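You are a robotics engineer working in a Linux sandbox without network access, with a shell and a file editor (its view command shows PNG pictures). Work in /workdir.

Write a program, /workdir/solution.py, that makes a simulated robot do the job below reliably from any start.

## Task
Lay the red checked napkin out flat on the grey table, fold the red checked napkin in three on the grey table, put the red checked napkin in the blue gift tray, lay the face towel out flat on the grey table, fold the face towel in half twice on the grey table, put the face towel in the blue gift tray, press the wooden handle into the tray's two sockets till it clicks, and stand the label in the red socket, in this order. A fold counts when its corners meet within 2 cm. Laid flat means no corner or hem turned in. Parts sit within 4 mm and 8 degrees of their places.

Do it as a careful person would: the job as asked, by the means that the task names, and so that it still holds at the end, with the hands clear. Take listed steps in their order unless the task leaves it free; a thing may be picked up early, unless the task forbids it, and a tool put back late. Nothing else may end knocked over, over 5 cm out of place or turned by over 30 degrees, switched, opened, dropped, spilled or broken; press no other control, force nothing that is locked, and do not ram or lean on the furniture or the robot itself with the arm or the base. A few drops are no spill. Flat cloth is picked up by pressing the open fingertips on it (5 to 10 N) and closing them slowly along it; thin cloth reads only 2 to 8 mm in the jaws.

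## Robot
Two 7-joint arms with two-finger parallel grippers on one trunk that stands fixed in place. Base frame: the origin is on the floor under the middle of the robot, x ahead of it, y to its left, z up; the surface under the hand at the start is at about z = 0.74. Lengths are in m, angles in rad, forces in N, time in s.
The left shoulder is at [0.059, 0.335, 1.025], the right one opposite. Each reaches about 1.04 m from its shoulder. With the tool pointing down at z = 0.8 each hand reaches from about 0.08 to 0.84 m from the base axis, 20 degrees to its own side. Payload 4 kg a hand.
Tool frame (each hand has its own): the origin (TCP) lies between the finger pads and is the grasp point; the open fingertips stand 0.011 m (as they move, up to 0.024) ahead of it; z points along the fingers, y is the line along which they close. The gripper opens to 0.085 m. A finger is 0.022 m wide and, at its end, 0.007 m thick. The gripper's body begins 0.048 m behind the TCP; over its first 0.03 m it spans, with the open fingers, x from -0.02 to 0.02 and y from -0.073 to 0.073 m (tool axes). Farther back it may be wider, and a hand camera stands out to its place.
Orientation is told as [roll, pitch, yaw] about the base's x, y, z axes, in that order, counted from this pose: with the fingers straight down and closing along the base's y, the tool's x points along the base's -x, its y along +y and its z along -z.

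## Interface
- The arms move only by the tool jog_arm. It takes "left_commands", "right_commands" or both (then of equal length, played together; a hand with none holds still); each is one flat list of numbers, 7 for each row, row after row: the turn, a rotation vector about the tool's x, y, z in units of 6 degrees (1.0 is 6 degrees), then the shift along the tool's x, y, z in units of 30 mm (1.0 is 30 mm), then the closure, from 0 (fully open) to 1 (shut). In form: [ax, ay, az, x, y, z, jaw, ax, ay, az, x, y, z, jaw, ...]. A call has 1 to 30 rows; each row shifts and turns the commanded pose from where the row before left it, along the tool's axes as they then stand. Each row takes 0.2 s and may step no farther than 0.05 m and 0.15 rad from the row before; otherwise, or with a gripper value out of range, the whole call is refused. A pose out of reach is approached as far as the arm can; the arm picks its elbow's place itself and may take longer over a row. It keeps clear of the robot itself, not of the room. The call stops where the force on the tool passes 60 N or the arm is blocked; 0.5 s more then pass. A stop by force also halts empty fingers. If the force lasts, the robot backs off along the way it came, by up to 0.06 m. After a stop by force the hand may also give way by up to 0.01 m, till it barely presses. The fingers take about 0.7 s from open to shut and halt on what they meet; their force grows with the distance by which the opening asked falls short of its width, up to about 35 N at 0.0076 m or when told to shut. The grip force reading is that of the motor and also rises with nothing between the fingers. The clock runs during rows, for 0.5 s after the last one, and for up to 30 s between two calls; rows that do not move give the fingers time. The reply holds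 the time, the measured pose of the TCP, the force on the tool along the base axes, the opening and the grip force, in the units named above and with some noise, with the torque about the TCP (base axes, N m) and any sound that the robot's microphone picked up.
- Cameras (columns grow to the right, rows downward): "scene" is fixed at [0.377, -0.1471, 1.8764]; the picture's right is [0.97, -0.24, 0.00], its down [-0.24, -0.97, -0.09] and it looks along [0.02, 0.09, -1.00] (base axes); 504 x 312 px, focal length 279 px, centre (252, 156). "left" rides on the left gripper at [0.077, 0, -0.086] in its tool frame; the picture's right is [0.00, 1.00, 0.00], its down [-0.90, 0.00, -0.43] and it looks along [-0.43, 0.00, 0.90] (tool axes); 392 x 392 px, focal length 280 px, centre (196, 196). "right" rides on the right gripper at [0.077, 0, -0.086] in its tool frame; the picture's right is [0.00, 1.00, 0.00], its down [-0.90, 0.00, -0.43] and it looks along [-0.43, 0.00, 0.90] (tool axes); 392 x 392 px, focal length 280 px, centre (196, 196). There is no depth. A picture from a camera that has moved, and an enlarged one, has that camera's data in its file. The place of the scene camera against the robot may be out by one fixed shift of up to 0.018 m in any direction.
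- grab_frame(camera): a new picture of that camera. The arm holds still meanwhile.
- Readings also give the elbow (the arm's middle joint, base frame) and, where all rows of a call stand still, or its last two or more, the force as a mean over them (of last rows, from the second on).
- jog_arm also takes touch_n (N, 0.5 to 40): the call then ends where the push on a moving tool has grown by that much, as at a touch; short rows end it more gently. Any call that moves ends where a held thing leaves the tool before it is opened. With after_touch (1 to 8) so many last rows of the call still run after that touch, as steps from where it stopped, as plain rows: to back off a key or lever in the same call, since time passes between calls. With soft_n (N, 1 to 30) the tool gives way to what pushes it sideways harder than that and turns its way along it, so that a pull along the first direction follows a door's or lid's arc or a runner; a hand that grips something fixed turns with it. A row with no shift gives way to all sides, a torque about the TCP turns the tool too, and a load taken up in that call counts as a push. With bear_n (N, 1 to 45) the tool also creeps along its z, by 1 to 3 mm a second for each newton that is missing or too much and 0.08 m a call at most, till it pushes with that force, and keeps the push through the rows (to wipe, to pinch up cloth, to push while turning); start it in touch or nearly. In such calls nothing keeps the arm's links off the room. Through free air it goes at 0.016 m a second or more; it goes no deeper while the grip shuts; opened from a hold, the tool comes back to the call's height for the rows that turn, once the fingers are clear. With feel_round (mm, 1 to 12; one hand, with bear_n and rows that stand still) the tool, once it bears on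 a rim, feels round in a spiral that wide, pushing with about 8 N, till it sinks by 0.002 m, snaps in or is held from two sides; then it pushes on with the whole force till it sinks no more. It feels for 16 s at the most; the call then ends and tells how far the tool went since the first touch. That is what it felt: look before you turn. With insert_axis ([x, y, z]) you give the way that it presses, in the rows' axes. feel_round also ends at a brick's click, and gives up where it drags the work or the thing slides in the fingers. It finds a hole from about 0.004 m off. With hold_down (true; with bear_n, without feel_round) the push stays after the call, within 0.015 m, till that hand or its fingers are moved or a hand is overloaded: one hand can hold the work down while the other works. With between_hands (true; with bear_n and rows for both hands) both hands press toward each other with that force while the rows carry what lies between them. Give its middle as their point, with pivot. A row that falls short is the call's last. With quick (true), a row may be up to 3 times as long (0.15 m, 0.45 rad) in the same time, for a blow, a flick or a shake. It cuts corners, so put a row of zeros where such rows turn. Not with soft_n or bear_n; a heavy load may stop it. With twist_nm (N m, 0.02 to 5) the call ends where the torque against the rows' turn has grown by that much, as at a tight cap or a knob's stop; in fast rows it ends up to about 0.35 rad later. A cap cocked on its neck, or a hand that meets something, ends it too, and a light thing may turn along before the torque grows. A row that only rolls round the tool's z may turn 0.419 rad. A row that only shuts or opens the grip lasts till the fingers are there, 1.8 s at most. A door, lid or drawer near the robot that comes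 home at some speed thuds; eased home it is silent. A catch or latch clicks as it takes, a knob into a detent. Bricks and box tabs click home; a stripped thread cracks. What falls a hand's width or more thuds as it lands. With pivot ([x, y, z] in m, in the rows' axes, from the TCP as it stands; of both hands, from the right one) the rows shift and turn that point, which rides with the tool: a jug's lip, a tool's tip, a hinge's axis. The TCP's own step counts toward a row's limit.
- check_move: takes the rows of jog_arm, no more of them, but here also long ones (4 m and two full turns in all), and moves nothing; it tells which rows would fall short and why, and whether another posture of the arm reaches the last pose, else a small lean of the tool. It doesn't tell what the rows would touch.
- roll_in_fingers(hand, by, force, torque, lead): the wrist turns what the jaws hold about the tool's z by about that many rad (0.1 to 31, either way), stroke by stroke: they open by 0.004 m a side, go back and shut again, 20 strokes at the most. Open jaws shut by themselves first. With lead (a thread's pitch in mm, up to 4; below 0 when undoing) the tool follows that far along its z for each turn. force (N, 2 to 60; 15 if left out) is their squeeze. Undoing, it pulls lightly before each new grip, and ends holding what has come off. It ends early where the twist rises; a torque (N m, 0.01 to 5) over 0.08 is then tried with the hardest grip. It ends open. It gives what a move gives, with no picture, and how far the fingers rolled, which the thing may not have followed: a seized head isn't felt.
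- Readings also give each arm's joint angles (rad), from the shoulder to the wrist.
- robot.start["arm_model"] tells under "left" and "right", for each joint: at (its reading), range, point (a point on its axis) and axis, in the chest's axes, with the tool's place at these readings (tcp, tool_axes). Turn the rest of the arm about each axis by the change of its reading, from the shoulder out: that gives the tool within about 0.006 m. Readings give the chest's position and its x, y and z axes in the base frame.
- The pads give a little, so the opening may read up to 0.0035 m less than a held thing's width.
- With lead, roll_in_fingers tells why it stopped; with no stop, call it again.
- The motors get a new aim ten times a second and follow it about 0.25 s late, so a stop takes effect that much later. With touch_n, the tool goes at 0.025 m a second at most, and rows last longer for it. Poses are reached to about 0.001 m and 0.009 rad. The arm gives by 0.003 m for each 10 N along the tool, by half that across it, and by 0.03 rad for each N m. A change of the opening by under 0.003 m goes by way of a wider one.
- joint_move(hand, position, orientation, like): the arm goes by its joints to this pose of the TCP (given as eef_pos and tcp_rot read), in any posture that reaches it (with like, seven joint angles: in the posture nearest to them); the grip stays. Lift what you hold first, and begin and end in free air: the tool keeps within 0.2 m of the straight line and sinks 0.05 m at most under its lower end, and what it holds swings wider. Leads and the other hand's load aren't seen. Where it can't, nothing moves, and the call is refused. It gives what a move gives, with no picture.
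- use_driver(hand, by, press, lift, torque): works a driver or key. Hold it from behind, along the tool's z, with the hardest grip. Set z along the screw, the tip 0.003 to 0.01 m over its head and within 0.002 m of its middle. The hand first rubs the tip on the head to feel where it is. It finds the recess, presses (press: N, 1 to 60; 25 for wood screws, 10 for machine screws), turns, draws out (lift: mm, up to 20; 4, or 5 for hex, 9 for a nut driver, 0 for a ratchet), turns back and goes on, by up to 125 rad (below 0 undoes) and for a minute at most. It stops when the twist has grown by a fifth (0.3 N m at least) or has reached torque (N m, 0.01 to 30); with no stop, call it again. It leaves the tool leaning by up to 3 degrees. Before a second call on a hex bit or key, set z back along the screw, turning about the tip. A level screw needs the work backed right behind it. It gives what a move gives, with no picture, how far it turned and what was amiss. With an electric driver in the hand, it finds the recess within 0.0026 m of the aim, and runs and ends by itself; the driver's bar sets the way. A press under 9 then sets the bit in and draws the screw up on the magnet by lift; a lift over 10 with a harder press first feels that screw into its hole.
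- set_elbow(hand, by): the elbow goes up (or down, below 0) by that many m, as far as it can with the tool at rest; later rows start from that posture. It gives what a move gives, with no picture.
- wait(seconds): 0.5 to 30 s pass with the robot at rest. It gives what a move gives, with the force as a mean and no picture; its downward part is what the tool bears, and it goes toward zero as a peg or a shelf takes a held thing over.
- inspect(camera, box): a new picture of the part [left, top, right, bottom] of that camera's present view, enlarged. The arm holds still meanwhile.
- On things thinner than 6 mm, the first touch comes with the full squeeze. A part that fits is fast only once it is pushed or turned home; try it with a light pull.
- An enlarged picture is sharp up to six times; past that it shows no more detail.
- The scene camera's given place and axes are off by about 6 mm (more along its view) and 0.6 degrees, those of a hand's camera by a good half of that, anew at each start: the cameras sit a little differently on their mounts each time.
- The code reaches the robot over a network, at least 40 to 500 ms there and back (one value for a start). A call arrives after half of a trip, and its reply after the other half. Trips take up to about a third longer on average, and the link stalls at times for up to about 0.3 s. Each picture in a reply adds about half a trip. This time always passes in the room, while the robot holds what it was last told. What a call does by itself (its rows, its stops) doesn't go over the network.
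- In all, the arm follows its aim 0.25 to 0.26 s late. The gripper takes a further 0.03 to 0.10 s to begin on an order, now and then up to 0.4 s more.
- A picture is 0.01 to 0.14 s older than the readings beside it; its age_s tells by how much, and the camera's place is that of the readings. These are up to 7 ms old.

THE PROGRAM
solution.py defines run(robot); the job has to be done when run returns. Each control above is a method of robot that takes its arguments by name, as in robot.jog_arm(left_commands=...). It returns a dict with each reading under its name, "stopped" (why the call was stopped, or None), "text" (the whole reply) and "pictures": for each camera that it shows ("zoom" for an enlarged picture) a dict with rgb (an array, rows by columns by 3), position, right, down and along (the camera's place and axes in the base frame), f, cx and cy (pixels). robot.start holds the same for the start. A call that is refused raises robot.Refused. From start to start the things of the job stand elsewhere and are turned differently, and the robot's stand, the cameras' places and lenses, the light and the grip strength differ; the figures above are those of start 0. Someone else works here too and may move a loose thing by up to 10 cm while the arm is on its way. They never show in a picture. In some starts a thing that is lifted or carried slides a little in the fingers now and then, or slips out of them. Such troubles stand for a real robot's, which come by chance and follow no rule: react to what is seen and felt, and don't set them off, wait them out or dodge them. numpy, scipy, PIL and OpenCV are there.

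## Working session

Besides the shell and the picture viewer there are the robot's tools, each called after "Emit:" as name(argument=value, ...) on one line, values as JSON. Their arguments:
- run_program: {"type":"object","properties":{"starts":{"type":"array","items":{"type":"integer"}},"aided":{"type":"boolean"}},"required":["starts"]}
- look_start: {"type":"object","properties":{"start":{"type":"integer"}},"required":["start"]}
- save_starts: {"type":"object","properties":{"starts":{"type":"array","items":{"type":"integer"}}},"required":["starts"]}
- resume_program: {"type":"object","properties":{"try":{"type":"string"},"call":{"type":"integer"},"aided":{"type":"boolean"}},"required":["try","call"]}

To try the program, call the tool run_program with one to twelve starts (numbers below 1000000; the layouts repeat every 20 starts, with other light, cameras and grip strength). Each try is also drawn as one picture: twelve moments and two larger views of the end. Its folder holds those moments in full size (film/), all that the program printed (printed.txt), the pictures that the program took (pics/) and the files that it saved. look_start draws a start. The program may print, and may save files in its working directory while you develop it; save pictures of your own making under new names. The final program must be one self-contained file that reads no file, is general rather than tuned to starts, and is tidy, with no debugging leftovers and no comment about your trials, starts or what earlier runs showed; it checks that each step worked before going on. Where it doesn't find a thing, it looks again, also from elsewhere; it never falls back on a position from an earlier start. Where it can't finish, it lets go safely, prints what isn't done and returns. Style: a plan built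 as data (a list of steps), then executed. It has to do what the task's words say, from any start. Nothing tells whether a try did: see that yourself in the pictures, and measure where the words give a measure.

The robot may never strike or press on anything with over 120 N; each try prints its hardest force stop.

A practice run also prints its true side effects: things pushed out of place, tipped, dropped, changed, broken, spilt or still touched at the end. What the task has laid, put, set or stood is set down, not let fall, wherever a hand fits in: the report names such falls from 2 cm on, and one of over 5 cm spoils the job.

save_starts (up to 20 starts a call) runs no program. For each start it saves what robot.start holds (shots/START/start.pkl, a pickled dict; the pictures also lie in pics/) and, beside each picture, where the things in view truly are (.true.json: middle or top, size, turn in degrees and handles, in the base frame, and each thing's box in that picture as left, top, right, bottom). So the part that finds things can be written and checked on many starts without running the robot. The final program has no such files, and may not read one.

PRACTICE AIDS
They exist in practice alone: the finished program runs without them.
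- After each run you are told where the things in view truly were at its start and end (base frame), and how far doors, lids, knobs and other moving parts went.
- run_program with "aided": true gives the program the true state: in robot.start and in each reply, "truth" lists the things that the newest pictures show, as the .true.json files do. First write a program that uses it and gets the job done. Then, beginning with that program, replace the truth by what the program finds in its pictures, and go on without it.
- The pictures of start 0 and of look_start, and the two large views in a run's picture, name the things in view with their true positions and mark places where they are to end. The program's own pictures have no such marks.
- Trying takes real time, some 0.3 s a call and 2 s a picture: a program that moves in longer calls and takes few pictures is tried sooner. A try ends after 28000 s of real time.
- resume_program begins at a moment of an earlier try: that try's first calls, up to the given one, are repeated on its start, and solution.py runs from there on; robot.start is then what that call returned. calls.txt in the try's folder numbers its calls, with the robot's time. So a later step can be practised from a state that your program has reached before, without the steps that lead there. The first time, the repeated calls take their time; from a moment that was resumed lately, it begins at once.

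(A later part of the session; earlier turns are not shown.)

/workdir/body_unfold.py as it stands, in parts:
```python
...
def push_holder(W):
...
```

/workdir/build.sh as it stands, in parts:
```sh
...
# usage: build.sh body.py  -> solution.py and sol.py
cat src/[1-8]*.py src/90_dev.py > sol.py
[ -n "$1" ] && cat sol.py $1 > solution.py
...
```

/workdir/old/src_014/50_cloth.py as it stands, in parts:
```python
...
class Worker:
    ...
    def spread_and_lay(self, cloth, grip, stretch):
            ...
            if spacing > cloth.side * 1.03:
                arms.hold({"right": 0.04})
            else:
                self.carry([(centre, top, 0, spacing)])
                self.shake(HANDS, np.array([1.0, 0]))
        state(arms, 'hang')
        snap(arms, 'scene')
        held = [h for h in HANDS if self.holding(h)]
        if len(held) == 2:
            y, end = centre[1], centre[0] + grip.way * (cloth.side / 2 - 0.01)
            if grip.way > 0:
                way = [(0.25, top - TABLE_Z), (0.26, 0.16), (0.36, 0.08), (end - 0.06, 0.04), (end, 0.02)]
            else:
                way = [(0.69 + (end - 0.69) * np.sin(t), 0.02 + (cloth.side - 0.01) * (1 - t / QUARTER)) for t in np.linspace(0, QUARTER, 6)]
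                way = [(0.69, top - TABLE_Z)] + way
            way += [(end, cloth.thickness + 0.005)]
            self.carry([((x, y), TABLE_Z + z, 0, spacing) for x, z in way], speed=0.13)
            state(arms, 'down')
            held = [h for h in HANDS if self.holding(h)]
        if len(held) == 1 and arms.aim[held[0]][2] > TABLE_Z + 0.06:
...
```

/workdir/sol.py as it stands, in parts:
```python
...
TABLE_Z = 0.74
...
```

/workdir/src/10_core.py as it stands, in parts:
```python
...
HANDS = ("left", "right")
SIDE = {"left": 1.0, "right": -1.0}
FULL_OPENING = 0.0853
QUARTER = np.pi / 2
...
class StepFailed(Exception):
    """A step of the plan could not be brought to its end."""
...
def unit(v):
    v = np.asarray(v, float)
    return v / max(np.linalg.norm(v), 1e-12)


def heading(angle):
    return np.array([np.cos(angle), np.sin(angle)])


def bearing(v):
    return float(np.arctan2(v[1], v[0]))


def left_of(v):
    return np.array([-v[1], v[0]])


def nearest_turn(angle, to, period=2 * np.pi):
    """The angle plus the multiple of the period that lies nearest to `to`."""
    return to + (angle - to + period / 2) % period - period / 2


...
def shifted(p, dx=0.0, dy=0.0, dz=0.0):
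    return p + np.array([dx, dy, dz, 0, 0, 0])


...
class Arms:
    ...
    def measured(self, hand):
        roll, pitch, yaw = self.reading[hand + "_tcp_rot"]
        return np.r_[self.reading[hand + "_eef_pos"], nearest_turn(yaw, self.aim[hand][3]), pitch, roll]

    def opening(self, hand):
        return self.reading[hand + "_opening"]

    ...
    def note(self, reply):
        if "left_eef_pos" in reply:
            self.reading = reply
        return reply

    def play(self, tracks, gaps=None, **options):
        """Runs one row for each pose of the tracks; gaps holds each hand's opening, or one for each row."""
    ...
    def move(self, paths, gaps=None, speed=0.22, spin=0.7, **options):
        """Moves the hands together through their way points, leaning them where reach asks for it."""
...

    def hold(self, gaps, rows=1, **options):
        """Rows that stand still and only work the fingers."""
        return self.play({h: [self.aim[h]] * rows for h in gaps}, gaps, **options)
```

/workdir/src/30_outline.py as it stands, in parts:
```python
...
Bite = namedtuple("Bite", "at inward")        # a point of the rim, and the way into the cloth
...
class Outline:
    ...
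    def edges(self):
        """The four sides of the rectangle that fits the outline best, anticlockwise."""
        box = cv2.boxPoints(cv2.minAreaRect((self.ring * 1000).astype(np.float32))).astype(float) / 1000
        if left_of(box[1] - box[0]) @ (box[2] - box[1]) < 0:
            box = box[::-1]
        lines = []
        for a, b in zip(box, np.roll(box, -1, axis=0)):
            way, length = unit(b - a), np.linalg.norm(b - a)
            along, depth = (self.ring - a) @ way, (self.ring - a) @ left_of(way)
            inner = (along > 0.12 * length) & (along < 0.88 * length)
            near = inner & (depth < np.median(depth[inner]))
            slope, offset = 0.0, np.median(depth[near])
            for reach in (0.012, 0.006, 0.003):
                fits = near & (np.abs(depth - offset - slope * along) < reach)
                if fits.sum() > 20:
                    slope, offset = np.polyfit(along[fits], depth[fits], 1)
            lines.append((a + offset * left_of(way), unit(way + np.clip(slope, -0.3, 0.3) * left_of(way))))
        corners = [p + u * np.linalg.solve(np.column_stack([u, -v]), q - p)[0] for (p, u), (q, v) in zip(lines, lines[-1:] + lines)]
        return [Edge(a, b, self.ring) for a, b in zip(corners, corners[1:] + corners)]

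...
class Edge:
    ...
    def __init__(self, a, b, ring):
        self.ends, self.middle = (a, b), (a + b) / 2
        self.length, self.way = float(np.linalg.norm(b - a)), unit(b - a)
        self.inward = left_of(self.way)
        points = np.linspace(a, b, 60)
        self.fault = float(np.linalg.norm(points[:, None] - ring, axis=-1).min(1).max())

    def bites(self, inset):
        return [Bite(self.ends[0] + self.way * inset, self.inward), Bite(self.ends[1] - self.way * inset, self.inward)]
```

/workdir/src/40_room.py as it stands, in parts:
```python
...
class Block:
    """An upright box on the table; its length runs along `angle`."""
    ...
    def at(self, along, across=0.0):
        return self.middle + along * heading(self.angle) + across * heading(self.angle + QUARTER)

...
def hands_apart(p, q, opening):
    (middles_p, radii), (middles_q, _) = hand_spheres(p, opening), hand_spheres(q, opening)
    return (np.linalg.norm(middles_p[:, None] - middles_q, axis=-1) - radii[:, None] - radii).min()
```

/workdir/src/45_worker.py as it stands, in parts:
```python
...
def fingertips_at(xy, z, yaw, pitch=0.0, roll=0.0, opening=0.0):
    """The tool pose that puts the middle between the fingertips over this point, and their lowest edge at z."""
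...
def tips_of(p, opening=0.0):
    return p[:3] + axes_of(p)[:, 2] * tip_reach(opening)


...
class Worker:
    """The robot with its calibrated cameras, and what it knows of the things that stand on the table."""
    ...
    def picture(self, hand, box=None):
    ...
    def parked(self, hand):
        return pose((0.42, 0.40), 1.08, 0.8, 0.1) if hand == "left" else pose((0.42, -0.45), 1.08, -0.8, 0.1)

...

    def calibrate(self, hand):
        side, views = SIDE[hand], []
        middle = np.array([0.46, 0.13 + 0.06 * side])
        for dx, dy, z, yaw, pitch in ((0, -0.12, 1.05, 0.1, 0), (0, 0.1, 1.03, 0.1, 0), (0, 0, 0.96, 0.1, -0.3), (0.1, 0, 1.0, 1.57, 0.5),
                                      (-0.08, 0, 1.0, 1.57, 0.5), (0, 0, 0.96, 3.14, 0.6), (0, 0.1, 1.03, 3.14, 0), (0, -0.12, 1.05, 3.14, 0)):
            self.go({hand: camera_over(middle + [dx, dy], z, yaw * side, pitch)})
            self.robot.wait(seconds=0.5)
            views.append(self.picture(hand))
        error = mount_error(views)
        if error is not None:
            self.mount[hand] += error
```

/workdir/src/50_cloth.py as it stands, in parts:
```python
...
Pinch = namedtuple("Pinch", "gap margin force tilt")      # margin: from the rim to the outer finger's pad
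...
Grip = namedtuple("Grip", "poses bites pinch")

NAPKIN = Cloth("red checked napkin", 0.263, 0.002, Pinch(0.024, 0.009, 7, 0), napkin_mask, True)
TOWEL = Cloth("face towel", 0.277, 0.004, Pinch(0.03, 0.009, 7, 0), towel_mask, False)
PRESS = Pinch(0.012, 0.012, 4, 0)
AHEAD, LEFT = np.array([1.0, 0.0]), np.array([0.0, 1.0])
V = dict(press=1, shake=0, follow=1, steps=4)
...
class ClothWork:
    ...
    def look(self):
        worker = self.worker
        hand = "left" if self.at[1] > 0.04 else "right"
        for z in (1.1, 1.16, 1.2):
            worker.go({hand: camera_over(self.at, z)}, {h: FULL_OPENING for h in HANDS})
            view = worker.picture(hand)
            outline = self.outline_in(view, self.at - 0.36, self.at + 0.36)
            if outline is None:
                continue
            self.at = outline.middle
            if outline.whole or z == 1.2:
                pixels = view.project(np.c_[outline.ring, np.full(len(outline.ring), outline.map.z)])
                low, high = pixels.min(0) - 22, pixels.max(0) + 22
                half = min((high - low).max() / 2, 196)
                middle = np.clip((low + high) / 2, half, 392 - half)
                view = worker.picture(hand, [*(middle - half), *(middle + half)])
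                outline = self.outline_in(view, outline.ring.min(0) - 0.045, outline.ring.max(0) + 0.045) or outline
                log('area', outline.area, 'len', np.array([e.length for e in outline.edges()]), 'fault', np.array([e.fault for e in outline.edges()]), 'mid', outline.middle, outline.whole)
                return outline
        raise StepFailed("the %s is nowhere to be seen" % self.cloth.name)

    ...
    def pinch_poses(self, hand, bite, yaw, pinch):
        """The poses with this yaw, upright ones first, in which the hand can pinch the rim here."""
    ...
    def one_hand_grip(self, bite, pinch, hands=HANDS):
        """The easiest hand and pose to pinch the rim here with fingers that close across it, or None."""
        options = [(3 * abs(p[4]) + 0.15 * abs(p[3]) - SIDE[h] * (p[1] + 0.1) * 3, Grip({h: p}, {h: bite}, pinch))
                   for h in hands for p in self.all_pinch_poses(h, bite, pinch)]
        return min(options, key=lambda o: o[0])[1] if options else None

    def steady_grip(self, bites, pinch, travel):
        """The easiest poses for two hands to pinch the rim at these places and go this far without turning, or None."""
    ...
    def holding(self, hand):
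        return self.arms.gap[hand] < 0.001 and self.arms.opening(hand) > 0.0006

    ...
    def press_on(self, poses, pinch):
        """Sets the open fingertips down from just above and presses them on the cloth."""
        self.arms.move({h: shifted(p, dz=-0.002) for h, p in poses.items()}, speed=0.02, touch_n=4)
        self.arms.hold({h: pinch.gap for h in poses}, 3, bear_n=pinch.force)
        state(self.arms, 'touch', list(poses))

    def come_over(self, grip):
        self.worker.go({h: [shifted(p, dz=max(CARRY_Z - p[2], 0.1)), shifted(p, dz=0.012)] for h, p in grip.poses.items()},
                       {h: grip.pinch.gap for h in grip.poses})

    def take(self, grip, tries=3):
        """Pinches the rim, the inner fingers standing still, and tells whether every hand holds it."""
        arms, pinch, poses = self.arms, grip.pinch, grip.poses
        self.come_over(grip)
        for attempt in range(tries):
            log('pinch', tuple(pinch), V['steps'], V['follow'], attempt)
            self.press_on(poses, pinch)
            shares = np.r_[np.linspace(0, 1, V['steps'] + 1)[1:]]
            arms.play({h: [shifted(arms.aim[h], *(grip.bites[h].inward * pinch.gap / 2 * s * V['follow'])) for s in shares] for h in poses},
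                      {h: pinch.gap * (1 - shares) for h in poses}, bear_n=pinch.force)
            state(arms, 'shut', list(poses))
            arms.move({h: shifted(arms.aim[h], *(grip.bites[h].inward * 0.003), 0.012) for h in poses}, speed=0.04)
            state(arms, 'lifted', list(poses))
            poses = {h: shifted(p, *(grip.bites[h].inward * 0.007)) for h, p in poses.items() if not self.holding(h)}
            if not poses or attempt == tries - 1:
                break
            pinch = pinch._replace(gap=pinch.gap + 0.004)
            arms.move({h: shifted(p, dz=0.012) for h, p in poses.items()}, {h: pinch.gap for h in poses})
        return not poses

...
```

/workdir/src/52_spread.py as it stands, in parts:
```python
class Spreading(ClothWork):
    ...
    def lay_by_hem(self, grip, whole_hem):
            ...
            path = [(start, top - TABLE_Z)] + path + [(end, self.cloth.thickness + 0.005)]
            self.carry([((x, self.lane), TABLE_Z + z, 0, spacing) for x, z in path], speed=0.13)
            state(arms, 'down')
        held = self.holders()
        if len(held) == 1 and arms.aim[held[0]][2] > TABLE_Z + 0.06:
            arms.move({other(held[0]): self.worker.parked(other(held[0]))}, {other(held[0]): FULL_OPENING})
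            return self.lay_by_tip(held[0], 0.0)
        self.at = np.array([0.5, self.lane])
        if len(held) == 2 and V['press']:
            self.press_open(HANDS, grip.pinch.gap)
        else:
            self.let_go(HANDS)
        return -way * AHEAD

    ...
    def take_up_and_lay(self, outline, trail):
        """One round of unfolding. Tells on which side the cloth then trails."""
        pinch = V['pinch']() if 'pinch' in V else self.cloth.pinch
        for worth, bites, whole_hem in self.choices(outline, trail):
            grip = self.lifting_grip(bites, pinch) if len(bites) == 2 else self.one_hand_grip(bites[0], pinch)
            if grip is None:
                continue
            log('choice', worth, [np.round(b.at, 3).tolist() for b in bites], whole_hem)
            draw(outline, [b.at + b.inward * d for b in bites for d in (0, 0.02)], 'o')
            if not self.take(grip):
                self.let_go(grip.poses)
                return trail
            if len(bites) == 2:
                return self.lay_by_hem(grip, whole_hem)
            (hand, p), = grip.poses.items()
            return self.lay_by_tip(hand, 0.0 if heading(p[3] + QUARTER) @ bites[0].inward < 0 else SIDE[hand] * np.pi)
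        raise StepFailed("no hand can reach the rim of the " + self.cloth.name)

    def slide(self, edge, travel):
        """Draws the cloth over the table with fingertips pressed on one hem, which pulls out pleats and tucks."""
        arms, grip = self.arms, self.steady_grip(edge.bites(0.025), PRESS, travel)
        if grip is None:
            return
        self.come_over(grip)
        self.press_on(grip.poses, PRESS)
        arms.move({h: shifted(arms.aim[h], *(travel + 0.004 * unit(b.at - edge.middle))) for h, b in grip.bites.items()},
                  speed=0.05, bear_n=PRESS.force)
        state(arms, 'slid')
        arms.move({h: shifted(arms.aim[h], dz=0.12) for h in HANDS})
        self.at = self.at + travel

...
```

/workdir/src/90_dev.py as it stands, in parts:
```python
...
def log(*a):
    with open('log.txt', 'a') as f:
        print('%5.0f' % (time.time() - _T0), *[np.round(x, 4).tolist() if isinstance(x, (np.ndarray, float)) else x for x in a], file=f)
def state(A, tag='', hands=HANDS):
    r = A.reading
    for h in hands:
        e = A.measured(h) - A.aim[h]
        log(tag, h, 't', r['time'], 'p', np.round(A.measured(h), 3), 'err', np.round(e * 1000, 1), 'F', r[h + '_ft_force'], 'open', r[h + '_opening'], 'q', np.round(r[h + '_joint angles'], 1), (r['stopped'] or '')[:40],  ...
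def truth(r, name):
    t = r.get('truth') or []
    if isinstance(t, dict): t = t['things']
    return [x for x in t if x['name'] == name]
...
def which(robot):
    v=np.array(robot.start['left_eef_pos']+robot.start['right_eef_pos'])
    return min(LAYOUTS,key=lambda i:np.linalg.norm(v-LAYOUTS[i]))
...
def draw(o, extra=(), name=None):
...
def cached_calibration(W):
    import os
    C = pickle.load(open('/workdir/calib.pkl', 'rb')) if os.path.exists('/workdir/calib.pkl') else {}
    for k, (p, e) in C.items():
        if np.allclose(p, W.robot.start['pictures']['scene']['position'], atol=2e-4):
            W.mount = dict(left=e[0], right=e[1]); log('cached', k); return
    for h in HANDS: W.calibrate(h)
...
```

View /workdir/tmp/m.png

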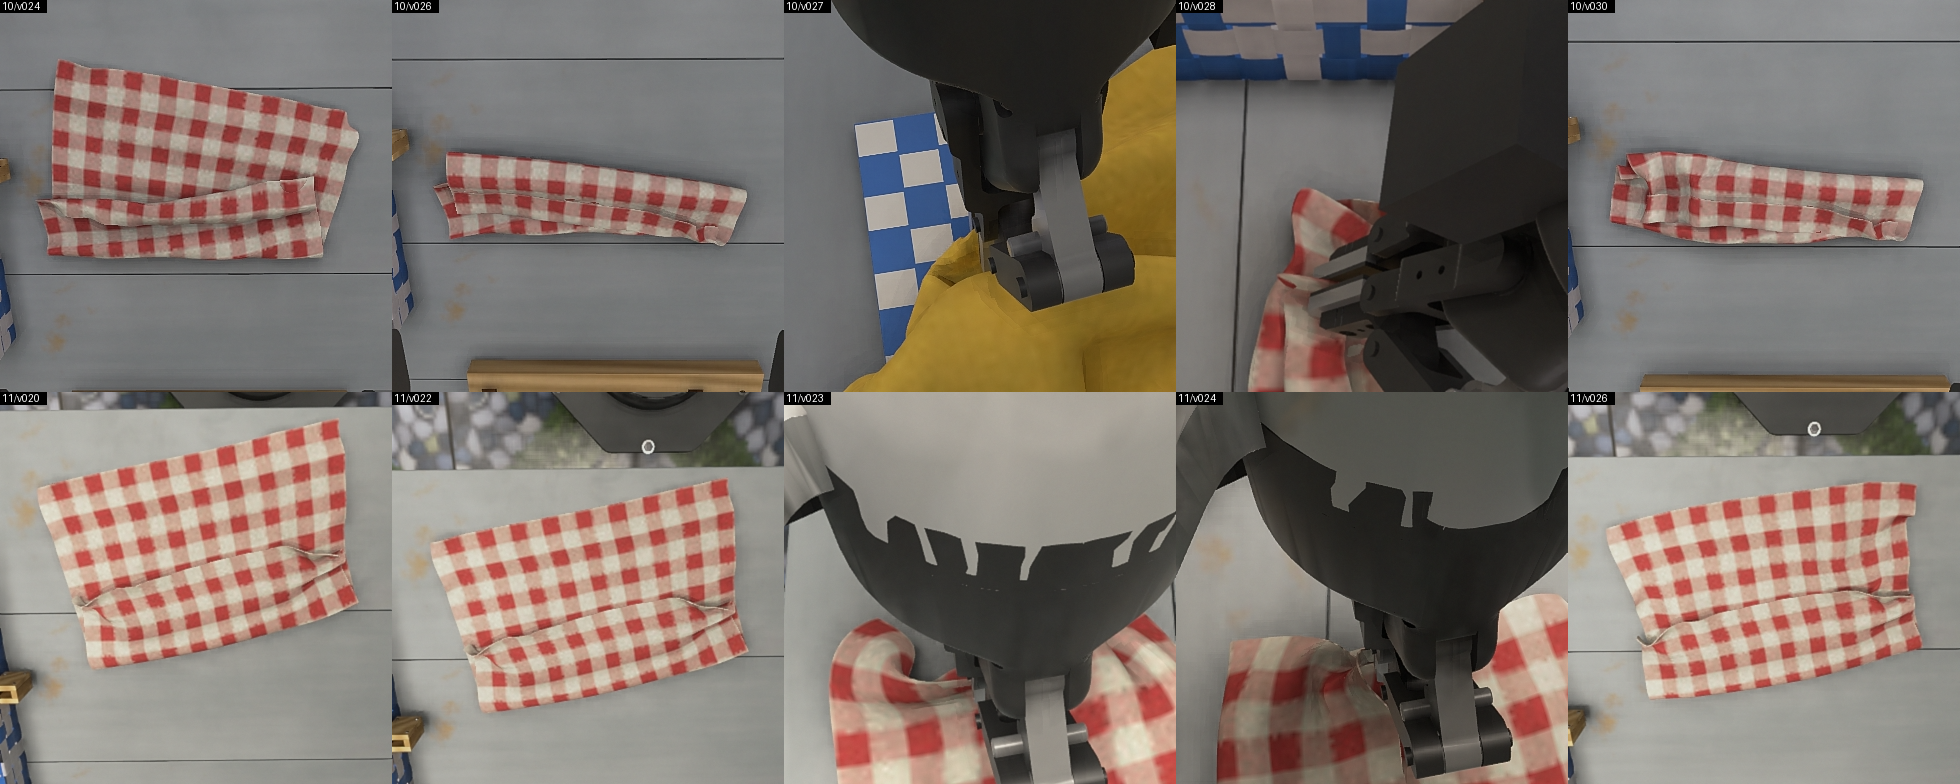

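```bash
cd /workdir && cp -r src old/src_018 && python3 - <<'E'
def sub(f,a,b):
    s=open(f).read(); assert s.count(a)==1,(f,a,s.count(a)); open(f,'w').write(s.replace(a,b))
f='src/30_outline.py'
sub(f,'''            along, depth = (self.ring - a) @ way, (self.ring - a) @ left_of(way)
            inner = (along > 0.12 * length) & (along < 0.88 * length)
            near = inner & (depth < np.median(depth[inner]))
            slope, offset = 0.0, np.median(depth[near])
            for reach in (0.012, 0.006, 0.003):
                fits = near & (np.abs(depth - offset - slope * along) < reach)
                if fits.sum() > 20:
                    slope, offset = np.polyfit(along[fits], depth[fits], 1)
            lines.append((a + offset * left_of(way), unit(way + np.clip(slope, -0.3, 0.3) * left_of(way))))
''','''            along = np.linspace(0.12, 0.88, 40) * length
            beside = np.abs((self.ring - a) @ way - along[:, None]) < 0.0015
            depth = np.where(beside, (self.ring - a) @ left_of(way), 0.3).min(1)
            slope, offset = 0.0, np.median(depth)
            for reach in (0.012, 0.006, 0.003):
                fits = np.abs(depth - offset - slope * along) < reach
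                if fits.sum() > 12:
                    slope = np.clip(np.polyfit(along[fits], depth[fits], 1)[0], -0.3, 0.3)
                    offset = np.mean(depth[fits] - slope * along[fits])
            lines.append((a + offset * left_of(way), unit(way + slope * left_of(way))))
''')
sub(f,'''        points = np.linspace(a, b, 60)
        self.fault = float(np.linalg.norm(points[:, None] - ring, axis=-1).min(1).max())
''','''        points = np.linspace(a, b, 60)
        misses = np.linalg.norm(points[:, None] - ring, axis=-1).min(1)
        self.fault, self.worst = float(misses.max()), points[misses.argmax()]
''')
f='src/40_room.py'
sub(f,'''    return (np.linalg.norm(middles_p[:, None] - middles_q, axis=-1) - radii[:, None] - radii).min()''','''    radii[:5] += 0.009
    return (np.linalg.norm(middles_p[:, None] - middles_q, axis=-1) - radii[:, None] - radii).min()''')
f='src/10_core.py'
sub(f,'''    def hold(self, gaps''','''    def is_contorted(self, hand):
        joints = self.reading[hand + "_joint angles"]
        return joints[1] < -0.35 or abs(joints[2]) > 1.6 or abs(joints[4]) > 1.9

    def straighten(self, hand, p):
        """Brings the arm to this pose by its joints, in the posture that it had at the start."""
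        try:
            self.note(self.robot.joint_move(hand=hand, position=p[:3].tolist(), orientation=p[:2:-1].tolist(),
                                            like=self.robot.start[hand + "_joint angles"]))
        except self.robot.Refused as e:
            log('REFUSED', str(e)[:300])
            return
        self.aim[hand] = p
        self.aim[hand] = self.measured(hand)
        state(self, 'straightened', [hand])

    def hold(self, gaps''')
f='src/45_worker.py'
sub(f,'''    def calibrate(self''','''    def relax(self):
        """With empty hands in free air, takes an arm out of a twisted posture."""
        for hand in HANDS:
            if self.arms.is_contorted(hand):
                self.arms.move({h: shifted(p, dz=max(0.0, 1.03 - p[2])) for h, p in self.arms.aim.items()})
                self.arms.straighten(hand, self.parked(hand))

    def calibrate(self''')
f='src/50_cloth.py'
sub(f,'Pinch(0.024, 0.009, 7, 0)','Pinch(0.032, 0.007, 7, 0)')
sub(f,'''        for z in (1.1, 1.16, 1.2):
''','''        worker.relax()
        for z in (1.1, 1.16, 1.2):
''')
sub(f,''' outline.middle, outline.whole)
''',''' outline.middle, outline.whole)
                true_corners(self, outline)
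''')
s=open(f).read()
s=s[:s.index('    def take(self')]+'''    def work_fingers(self, grip, hands, gap, **options):
        """Opens or shuts the fingers while the inner ones stand still."""
        arms, tracks, gaps = self.arms, {}, {}
        for hand in hands:
            side = np.sign(heading(grip.poses[hand][3] + QUARTER) @ grip.bites[hand].inward)
            gaps[hand] = np.linspace(arms.gap[hand], gap, 5)[1:]
            tracks[hand] = [shifted(arms.aim[hand], *(side * heading(arms.aim[hand][3] + QUARTER) * (arms.gap[hand] - g) / 2)) for g in gaps[hand]]
        arms.play(tracks, gaps, **options)

    def take(self, grip, tries=3, thickness=0.0006):
        """Pinches the cloth and tells whether every hand holds this much of it."""
        arms, pinch, poses = self.arms, grip.pinch, grip.poses
        self.come_over(grip)
        for attempt in range(tries):
            log('pinch', tuple(pinch), attempt)
            self.press_on(poses, pinch)
            self.work_fingers(grip, poses, 0, bear_n=pinch.force)
            state(arms, 'shut', list(poses))
            arms.move({h: shifted(arms.aim[h], *(grip.bites[h].inward * 0.003), 0.012) for h in poses}, speed=0.04)
            state(arms, 'lifted', list(poses))
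            poses = {h: shifted(p, *(grip.bites[h].inward * 0.004 * (pinch.margin < 0.02))) for h, p in poses.items() if arms.opening(h) < thickness}
            if not poses or attempt == tries - 1:
                break
            partly = [h for h in poses if self.holding(h)]
            if partly:
                arms.move({h: shifted(arms.aim[h], *(grip.bites[h].inward * -0.003), -0.011) for h in partly}, speed=0.04)
                self.press_open(grip, partly)
            pinch = pinch._replace(gap=pinch.gap + 0.004)
            arms.move({h: shifted(p, dz=0.012) for h, p in poses.items()}, {h: pinch.gap for h in poses})
        return not poses

    def let_go(self, hands):
        """Opens the fingers, rises and opens them fully, so that nothing clings to them."""
        arms = self.arms
        arms.hold({h: max(0.04, arms.gap[h]) for h in hands})
        arms.move({h: shifted(arms.aim[h], dz=max(0.0, 0.93 - arms.aim[h][2])) for h in hands})
        arms.hold({h: FULL_OPENING for h in hands})

    def press_open(self, grip, hands):
        """Undoes the pinch: the fingertips press on the cloth again and spread it."""
        self.arms.hold({h: 0 for h in hands}, 3, bear_n=3)
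        self.work_fingers(grip, hands, grip.pinch.gap, bear_n=3)
        self.arms.move({h: shifted(self.arms.aim[h], dz=0.02) for h in hands})
'''
open(f,'w').write(s)
f='src/52_spread.py'
sub(f,'''        if len(held) == 2 and V['press']:
            self.press_open(HANDS, grip.pinch.gap)
        else:
            self.let_go(HANDS)
''','''        if len(held) == 2:
            self.press_open(grip, HANDS)
        self.let_go(HANDS)
''')
sub(f,"pinch = V['pinch']() if 'pinch' in V else self.cloth.pinch","pinch = self.cloth.pinch")
s=open(f).read()
s=s[:s.index('    def slide(self')]+'''    def slide(self, edge, x):
        """Draws the cloth over the table by fingertips pressed on one hem, which pulls out pleats and tucks."""
        arms, outward = self.arms, -np.sign(edge.inward[0])
        travel = np.array([x, self.lane]) - edge.middle
        grip = self.steady_grip(edge.bites(0.025), PRESS, travel)
        if grip is None:
            return
        self.come_over(grip)
        self.press_on(grip.poses, PRESS)
        goals = {h: np.array([x, self.lane + SIDE[h] * (edge.length / 2 - 0.022)]) for h in HANDS}
        goals = {h: goals[h] - (outward * AHEAD + b.inward) * (PRESS.margin + PRESS.gap / 2) - b.at for h, b in grip.bites.items()}
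        arms.move({h: shifted(arms.aim[h], *goals[h]) for h in HANDS}, speed=0.05, bear_n=PRESS.force)
        state(arms, 'slid')
        arms.move({h: shifted(arms.aim[h], dz=0.12) for h in HANDS})
        self.at = self.at + travel

    def wipe(self, outline, edge):
        """Stretches the cloth where its rim falls short of this edge: one finger holds it while the other wipes outward."""
        beside = min((e for e in outline.edges() if abs(e.way @ edge.way) < 0.5), key=lambda e: np.linalg.norm(e.middle - edge.worst))
        at_corner = (edge.worst - beside.middle) @ beside.inward < 0.02
        rim = outline.ring[np.linalg.norm(outline.ring - edge.worst, axis=1).argmin()]
        bite = Bite(rim, unit(edge.inward + beside.inward * at_corner))
        grip = self.one_hand_grip(bite, WIPE)
        log('# wipe', rim, edge.fault, at_corner, grip is not None)
        draw(outline, [rim, rim + bite.inward * 0.02], 'o')
        if grip is None:
            return
        self.come_over(grip)
        self.press_on(grip.poses, WIPE)
        self.work_fingers(grip, grip.poses, WIPE.gap + 0.03, bear_n=WIPE.force)
        self.arms.move({h: shifted(self.arms.aim[h], dz=0.12) for h in grip.poses})

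    def is_flat(self, outline):
        side = self.cloth.side
        return outline.area > 0.97 * side ** 2 and all(abs(e.length - side) < 0.009 and e.fault < 0.007 for e in outline.edges())

    def spread(self, rounds=9):
        trail, slides, wipes = None, 0, 0
        for _ in range(rounds):
            outline, side = self.look(), self.cloth.side
            if self.is_flat(outline):
                draw(outline, [], 'o')
                return outline
            edges = outline.edges()
            nearly = outline.area > 0.88 * side ** 2 and abs(outline.edge(AHEAD).inward[0]) > 0.85
            short = min(e.length for e in edges) < side - 0.009
            if nearly and (slides == 0 or short and slides < 2):
                outward = -np.sign(outline.middle[0] - 0.51)
                edge = outline.edge(outward * AHEAD)
                draw(outline, [edge.middle], 'o')
                self.slide(edge, 0.69 if outward > 0 else 0.335)
                slides += 1
            elif nearly and not short and wipes < 4:
                self.wipe(outline, max(edges, key=lambda e: e.fault))
                wipes += 1
            else:
                trail, slides, wipes = self.take_up_and_lay(outline, trail), 0, 0
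        raise StepFailed("the %s does not come to lie flat" % self.cloth.name)
'''
open(f,'w').write(s)
sub('src/50_cloth.py','PRESS = Pinch(0.012, 0.012, 4, 0)','PRESS = Pinch(0.012, 0.012, 4, 0)\nWIPE = Pinch(0.018, 0.006, 6, 0)')
open('src/54_fold.py','w').write('''

RIDGE = 0.018                                 # how high a pinch stands up between the fingers


class Folding(Spreading):
    """Folds a flat cloth and brings it into the tray."""

    def swing(self, outline, edge, pinch, path, thickness=0.0006):
        """Pinches the cloth at both ends of this edge and goes along a path of (way toward the opposite edge, height)."""
        arms, opposite = self.arms, outline.edge(edge.inward)
        grip = self.steady_grip(edge.bites(0.014), pinch, edge.inward * (path[-1][0] - pinch.margin - pinch.gap))
        log('fold', edge.ends, tuple(pinch), grip and np.round(list(grip.poses.values()), 2).tolist())
        if grip is None:
            return False
        if not self.take(grip, thickness=thickness):
            self.press_open(grip, HANDS)
            self.let_go(HANDS)
            return False
        paths = {}
        for hand, bite in grip.bites.items():
            start, end = (min((b.at for b in e.bites(0.0155)), key=lambda at: abs((at - bite.at) @ edge.way)) for e in (edge, opposite))
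            paths[hand] = [fingertips_at(start + (end - start) * s / self.cloth.side, TABLE_Z + z, *grip.poses[hand][3:5]) for s, z in path]
        arms.move(paths, speed=0.08)
        state(arms, 'down')
        arms.hold({h: V.get('open', 0.05) for h in HANDS})
        if V.get('sweep'):
            onward = edge.inward * np.sign(path[-1][0] - path[-2][0])
            arms.move({h: shifted(arms.aim[h], *(onward * V['sweep'])) for h in HANDS}, speed=0.05)
        arms.move({h: shifted(arms.aim[h], dz=0.12) for h in HANDS})
        return True

    def fold_in_half(self, outline, edge, pinch, thickness=0.0006):
        side, level = self.cloth.side, self.cloth.thickness * self.layers * 2
        radius = side / 2 - pinch.margin - pinch.gap
        path = [(side / 2 + V.get('over', -0.002) - radius * np.cos(t), level + max(0.004, 0.7 * radius * np.sin(t))) for t in np.linspace(0, np.pi, 9)[1:]]
        if self.swing(outline, edge, pinch, path, thickness):
            self.layers *= 2

    def fold_in_three(self, outline, edge, letter):
        third, level = self.cloth.side / 3, 3 * self.cloth.thickness + 0.003
        pinch, drop = Pinch(0.036, third - 0.018, 7, 0), third - RIDGE
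        if letter:
            path = [(third + RIDGE, 0.06), (third - 0.015, third + drop + 0.015), (third - 0.016, third + drop + 0.016), (2 * third + 0.004, drop), (third + RIDGE, level)]
        else:
            path = [(2 * third - drop * np.cos(t), level + 0.8 * drop * np.sin(t)) for t in np.linspace(0, np.pi, 9)[1:]]
        if self.swing(outline, edge, pinch, path):
            self.layers = 3

    def strip_into_tray(self, grip, tray):
        """Carries the strip level between the hands, turning it to lie along the tray."""
        arms = self.arms
        tips = {h: tips_of(arms.aim[h])[:2] for h in HANDS}
        middle, half = (tips["left"] + tips["right"]) / 2, (tips["left"] - tips["right"]) / 2
        turn = nearest_turn(tray.angle + np.pi - bearing(half), QUARTER)
        stations = [(0, 0.845)] + [(t, 0.845) for t in np.linspace(0, 1, 6)[1:]] + [(1, 0.743 + 3 * self.cloth.thickness + 0.003)]
        goal = tray.at(-0.01, 0.015)
        arms.move({h: [fingertips_at(middle + (goal - middle) * t + SIDE[h] * (np.linalg.norm(half) - 0.001) * heading(bearing(half) + turn * t), z,
                                     arms.aim[h][3] + turn * t, arms.aim[h][4] * (1 - t)) for t, z in stations] for h in HANDS}, speed=0.1, spin=0.4)
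        state(arms, 'down')
        self.work_fingers(grip, HANDS, grip.pinch.gap)
        arms.move({h: shifted(arms.aim[h], dz=0.15) for h in HANDS})
        self.at = goal

    def square_into_tray(self, grip, tray):
        """Lets the folded cloth hang by its crease and draws it out along the tray."""
        arms, hand = self.arms, "right"
        here, bite = arms.aim[hand], grip.bites[hand]
        drop = self.cloth.side / 2 - grip.pinch.gap - grip.pinch.margin
        side = np.sign(heading(here[3] + QUARTER) @ bite.inward)
        way = -side                           # with the yaw -90 degrees, the inner finger trails
        yaw, level = tray.angle - QUARTER, 0.743 + 0.006 + 4 * self.cloth.thickness
        start = tips_of(here)[:2]
        path = [fingertips_at(start + bite.inward * drop * (1 - np.cos(t)) * 0.7, TABLE_Z + 0.02 + drop * np.sin(t), here[3]) for t in (0.5, 1, 1.57)]
        path.append(shifted(path[-1], dz=0.075))
        touch = -way * (self.cloth.side / 4 + 0.015)
        path += [fingertips_at(tray.at(touch), TABLE_Z + drop + 0.095, yaw), fingertips_at(tray.at(touch), 0.75 + drop + 0.025, yaw)]
        path += [fingertips_at(tray.at(touch + way * (drop + 0.02) * np.sin(t)), level + (0.775 + drop - level) * (1 - t / QUARTER), yaw) for t in np.linspace(0, QUARTER, 6)[1:]]
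        arms.move({hand: path}, speed=0.1, spin=0.5)
        state(arms, 'down', [hand])
        self.work_fingers(grip, [hand], grip.pinch.gap)
        arms.move({hand: shifted(arms.aim[hand], dz=0.15)})
        self.at = tray.middle
''')
open('src/90_dev.py','a').write('''
def true_corners(F,o=None,tag='true'):
    t=truth(F.arms.reading,F.cloth.name)
    if not t: return
    C=np.array(t[0]['corners']); out=[]
    if o is not None and o.area>0.8*F.cloth.side**2:
        for p in C:
            e=min(o.edges(),key=lambda e:np.linalg.norm(e.ends[0]-p[:2])); d=p[:2]-e.ends[0]
            out.append('(%.0f %.0f z%.0f)'%(d@e.way*1e3,d@e.inward*1e3,p[2]*1e3-740))
    elif o is not None and F.layers>1:
        e=[o.edge(w) for w in (AHEAD,-AHEAD,LEFT,-LEFT)]
        for p in C: out.append('(%s z%.0f)'%(' '.join('%.0f'%((p[:2]-k.middle)@k.inward*1e3) for k in e),p[2]*1e3-740))
    log(tag,*out,C.tolist(),'top',t[0]['top_z'])
''')
E
cat > body.py <<'E'
def seen(F):
    o=F.look(); draw(o,[],'o'); return o
def peek(F,hands):
    for h in hands: F.worker.picture(h)
    true_corners(F,None,'#held')
@guarded
def run(robot):
    W=Worker(robot); A=W.arms; k=which(robot)
    cached_calibration(W); push_holder(W)
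    tray=Block((0.5,-0.415),0,0.36,0.2,0.797); W.blocks['gift tray']=tray; W.blocks['sockets']=Block((0.5,-0.415),0,0.02,0.246,0.792)
    towel=k<4; F=Folding(W,TOWEL if towel else NAPKIN); F.at=np.array((0.62,0.22) if towel else (0.42,0.22)); c=F.cloth; F.lane=-0.11
    V['shake']=0 if towel else 1
    try: o=F.spread(8 if towel else 12)
    except StepFailed:
        o=seen(F)
        if o.area<0.92*c.side**2: return log('#gave up')
    if towel:
        F.fold_in_half(o,o.edge(AHEAD if o.middle[0]>0.52 else -AHEAD),c.pinch); o=seen(F)
        V['over']=0.004
        F.fold_in_half(o,o.edge(-LEFT),Pinch(0.045,-0.006,8,(0,0.13)[k%2]),0.0055); o=seen(F)
        e=o.edge(-LEFT); g=F.one_hand_grip(Bite(e.middle,e.inward),Pinch(0.05,-0.008,8,(0.13,0.25)[k//2]),['right'])
        ok=F.take(g,2,0.009); peek(F,['right']); F.square_into_tray(g,tray); seen(F)
    else:
        if k%4>1: V['open']=0.016; V['sweep']=0.025
        F.fold_in_three(o,o.edge(AHEAD),k%2); o=seen(F)
        crease=-AHEAD if k%2 else AHEAD
        ends=lambda o:[Bite(e.middle,e.inward) for e in (o.edge(LEFT),o.edge(-LEFT))]
        tests=[('ends',Pinch(0.045,-0.006,8,0)),('long',Pinch(0.045,-0.006,8,0.08)),('ends',Pinch(0.047,-0.008,12,0.1)),('long',Pinch(0.04,0.007,12,0))]
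        i=(k-4)//2
        for name,pinch in (tests[i:]+tests[:i])[:3]:
            if name=='ends':
                b=ends(o); ps=[F.pinch_poses(h,bb,nearest_turn(bearing(bb.inward)+QUARTER,(0 if h=='left' else -np.pi),np.pi),pinch) for h,bb in zip(HANDS,b)]
                if not all(ps): log('#nogrip',name); continue
                g=Grip(dict(left=ps[0][0],right=ps[1][0]),dict(zip(HANDS,b)),pinch)
            else: g=F.steady_grip(o.edge(crease).bites(0.03),pinch,np.zeros(2))
            if g is None: log('#nogrip',name); continue
            log('#'+name,tuple(pinch)); F.take(g,1); A.move({h:shifted(A.aim[h],dz=0.03) for h in HANDS},speed=0.06); peek(F,HANDS)
            if name=='ends' and min(A.opening(h) for h in HANDS)>0.0035:
                F.strip_into_tray(g,tray); seen(F); break
            A.move({h:shifted(A.aim[h],*(-g.bites[h].inward*0.003),-0.04) for h in HANDS},speed=0.06); F.press_open(g,HANDS); A.move({h:shifted(A.aim[h],dz=0.12) for h in HANDS}); o=seen(F)
E
./build.sh body.py && python3 mock.py 0 runs/017_start0/v006.pkl && cat /tmp/mock/log.txt | cut -c1-200 | grep -v "touch\|shut" | tail -20;  for k in 5 6; do python3 mock.py $k runs/017_start11/v018.pkl runs/017_start11/v010.pkl && cat /tmp/mock/log.txt | cut -c1-200 | grep -v "touch\|shut" | tail -40; done
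```

```text
CRASH NameError: name 'push_holder' is not defined
    0 cached 0
    0 Traceback (most recent call last):
  File "/workdir/solution.py", line 1158, in run
    try: f(robot)
         ~^^^^^^^
  File "/workdir/solution.py", line 1196, in run
    cached_calibration(W); push_holder(W)
                           ^^^^^^^^^^^
NameError: name 'push_holder' is not defined

CRASH NameError: name 'push_holder' is not defined
    0 cached 5
    0 Traceback (most recent call last):
  File "/workdir/solution.py", line 1158, in run
    try: f(robot)
         ~^^^^^^^
  File "/workdir/solution.py", line 1196, in run
    cached_calibration(W); push_holder(W)
                           ^^^^^^^^^^^
NameError: name 'push_holder' is not defined

CRASH NameError: name 'push_holder' is not defined
    0 cached 6
    0 Traceback (most recent call last):
  File "/workdir/solution.py", line 1158, in run
    try: f(robot)
         ~^^^^^^^
  File "/workdir/solution.py", line 1196, in run
    cached_calibration(W); push_holder(W)
                           ^^^^^^^^^^^
NameError: name 'push_holder' is not defined
```

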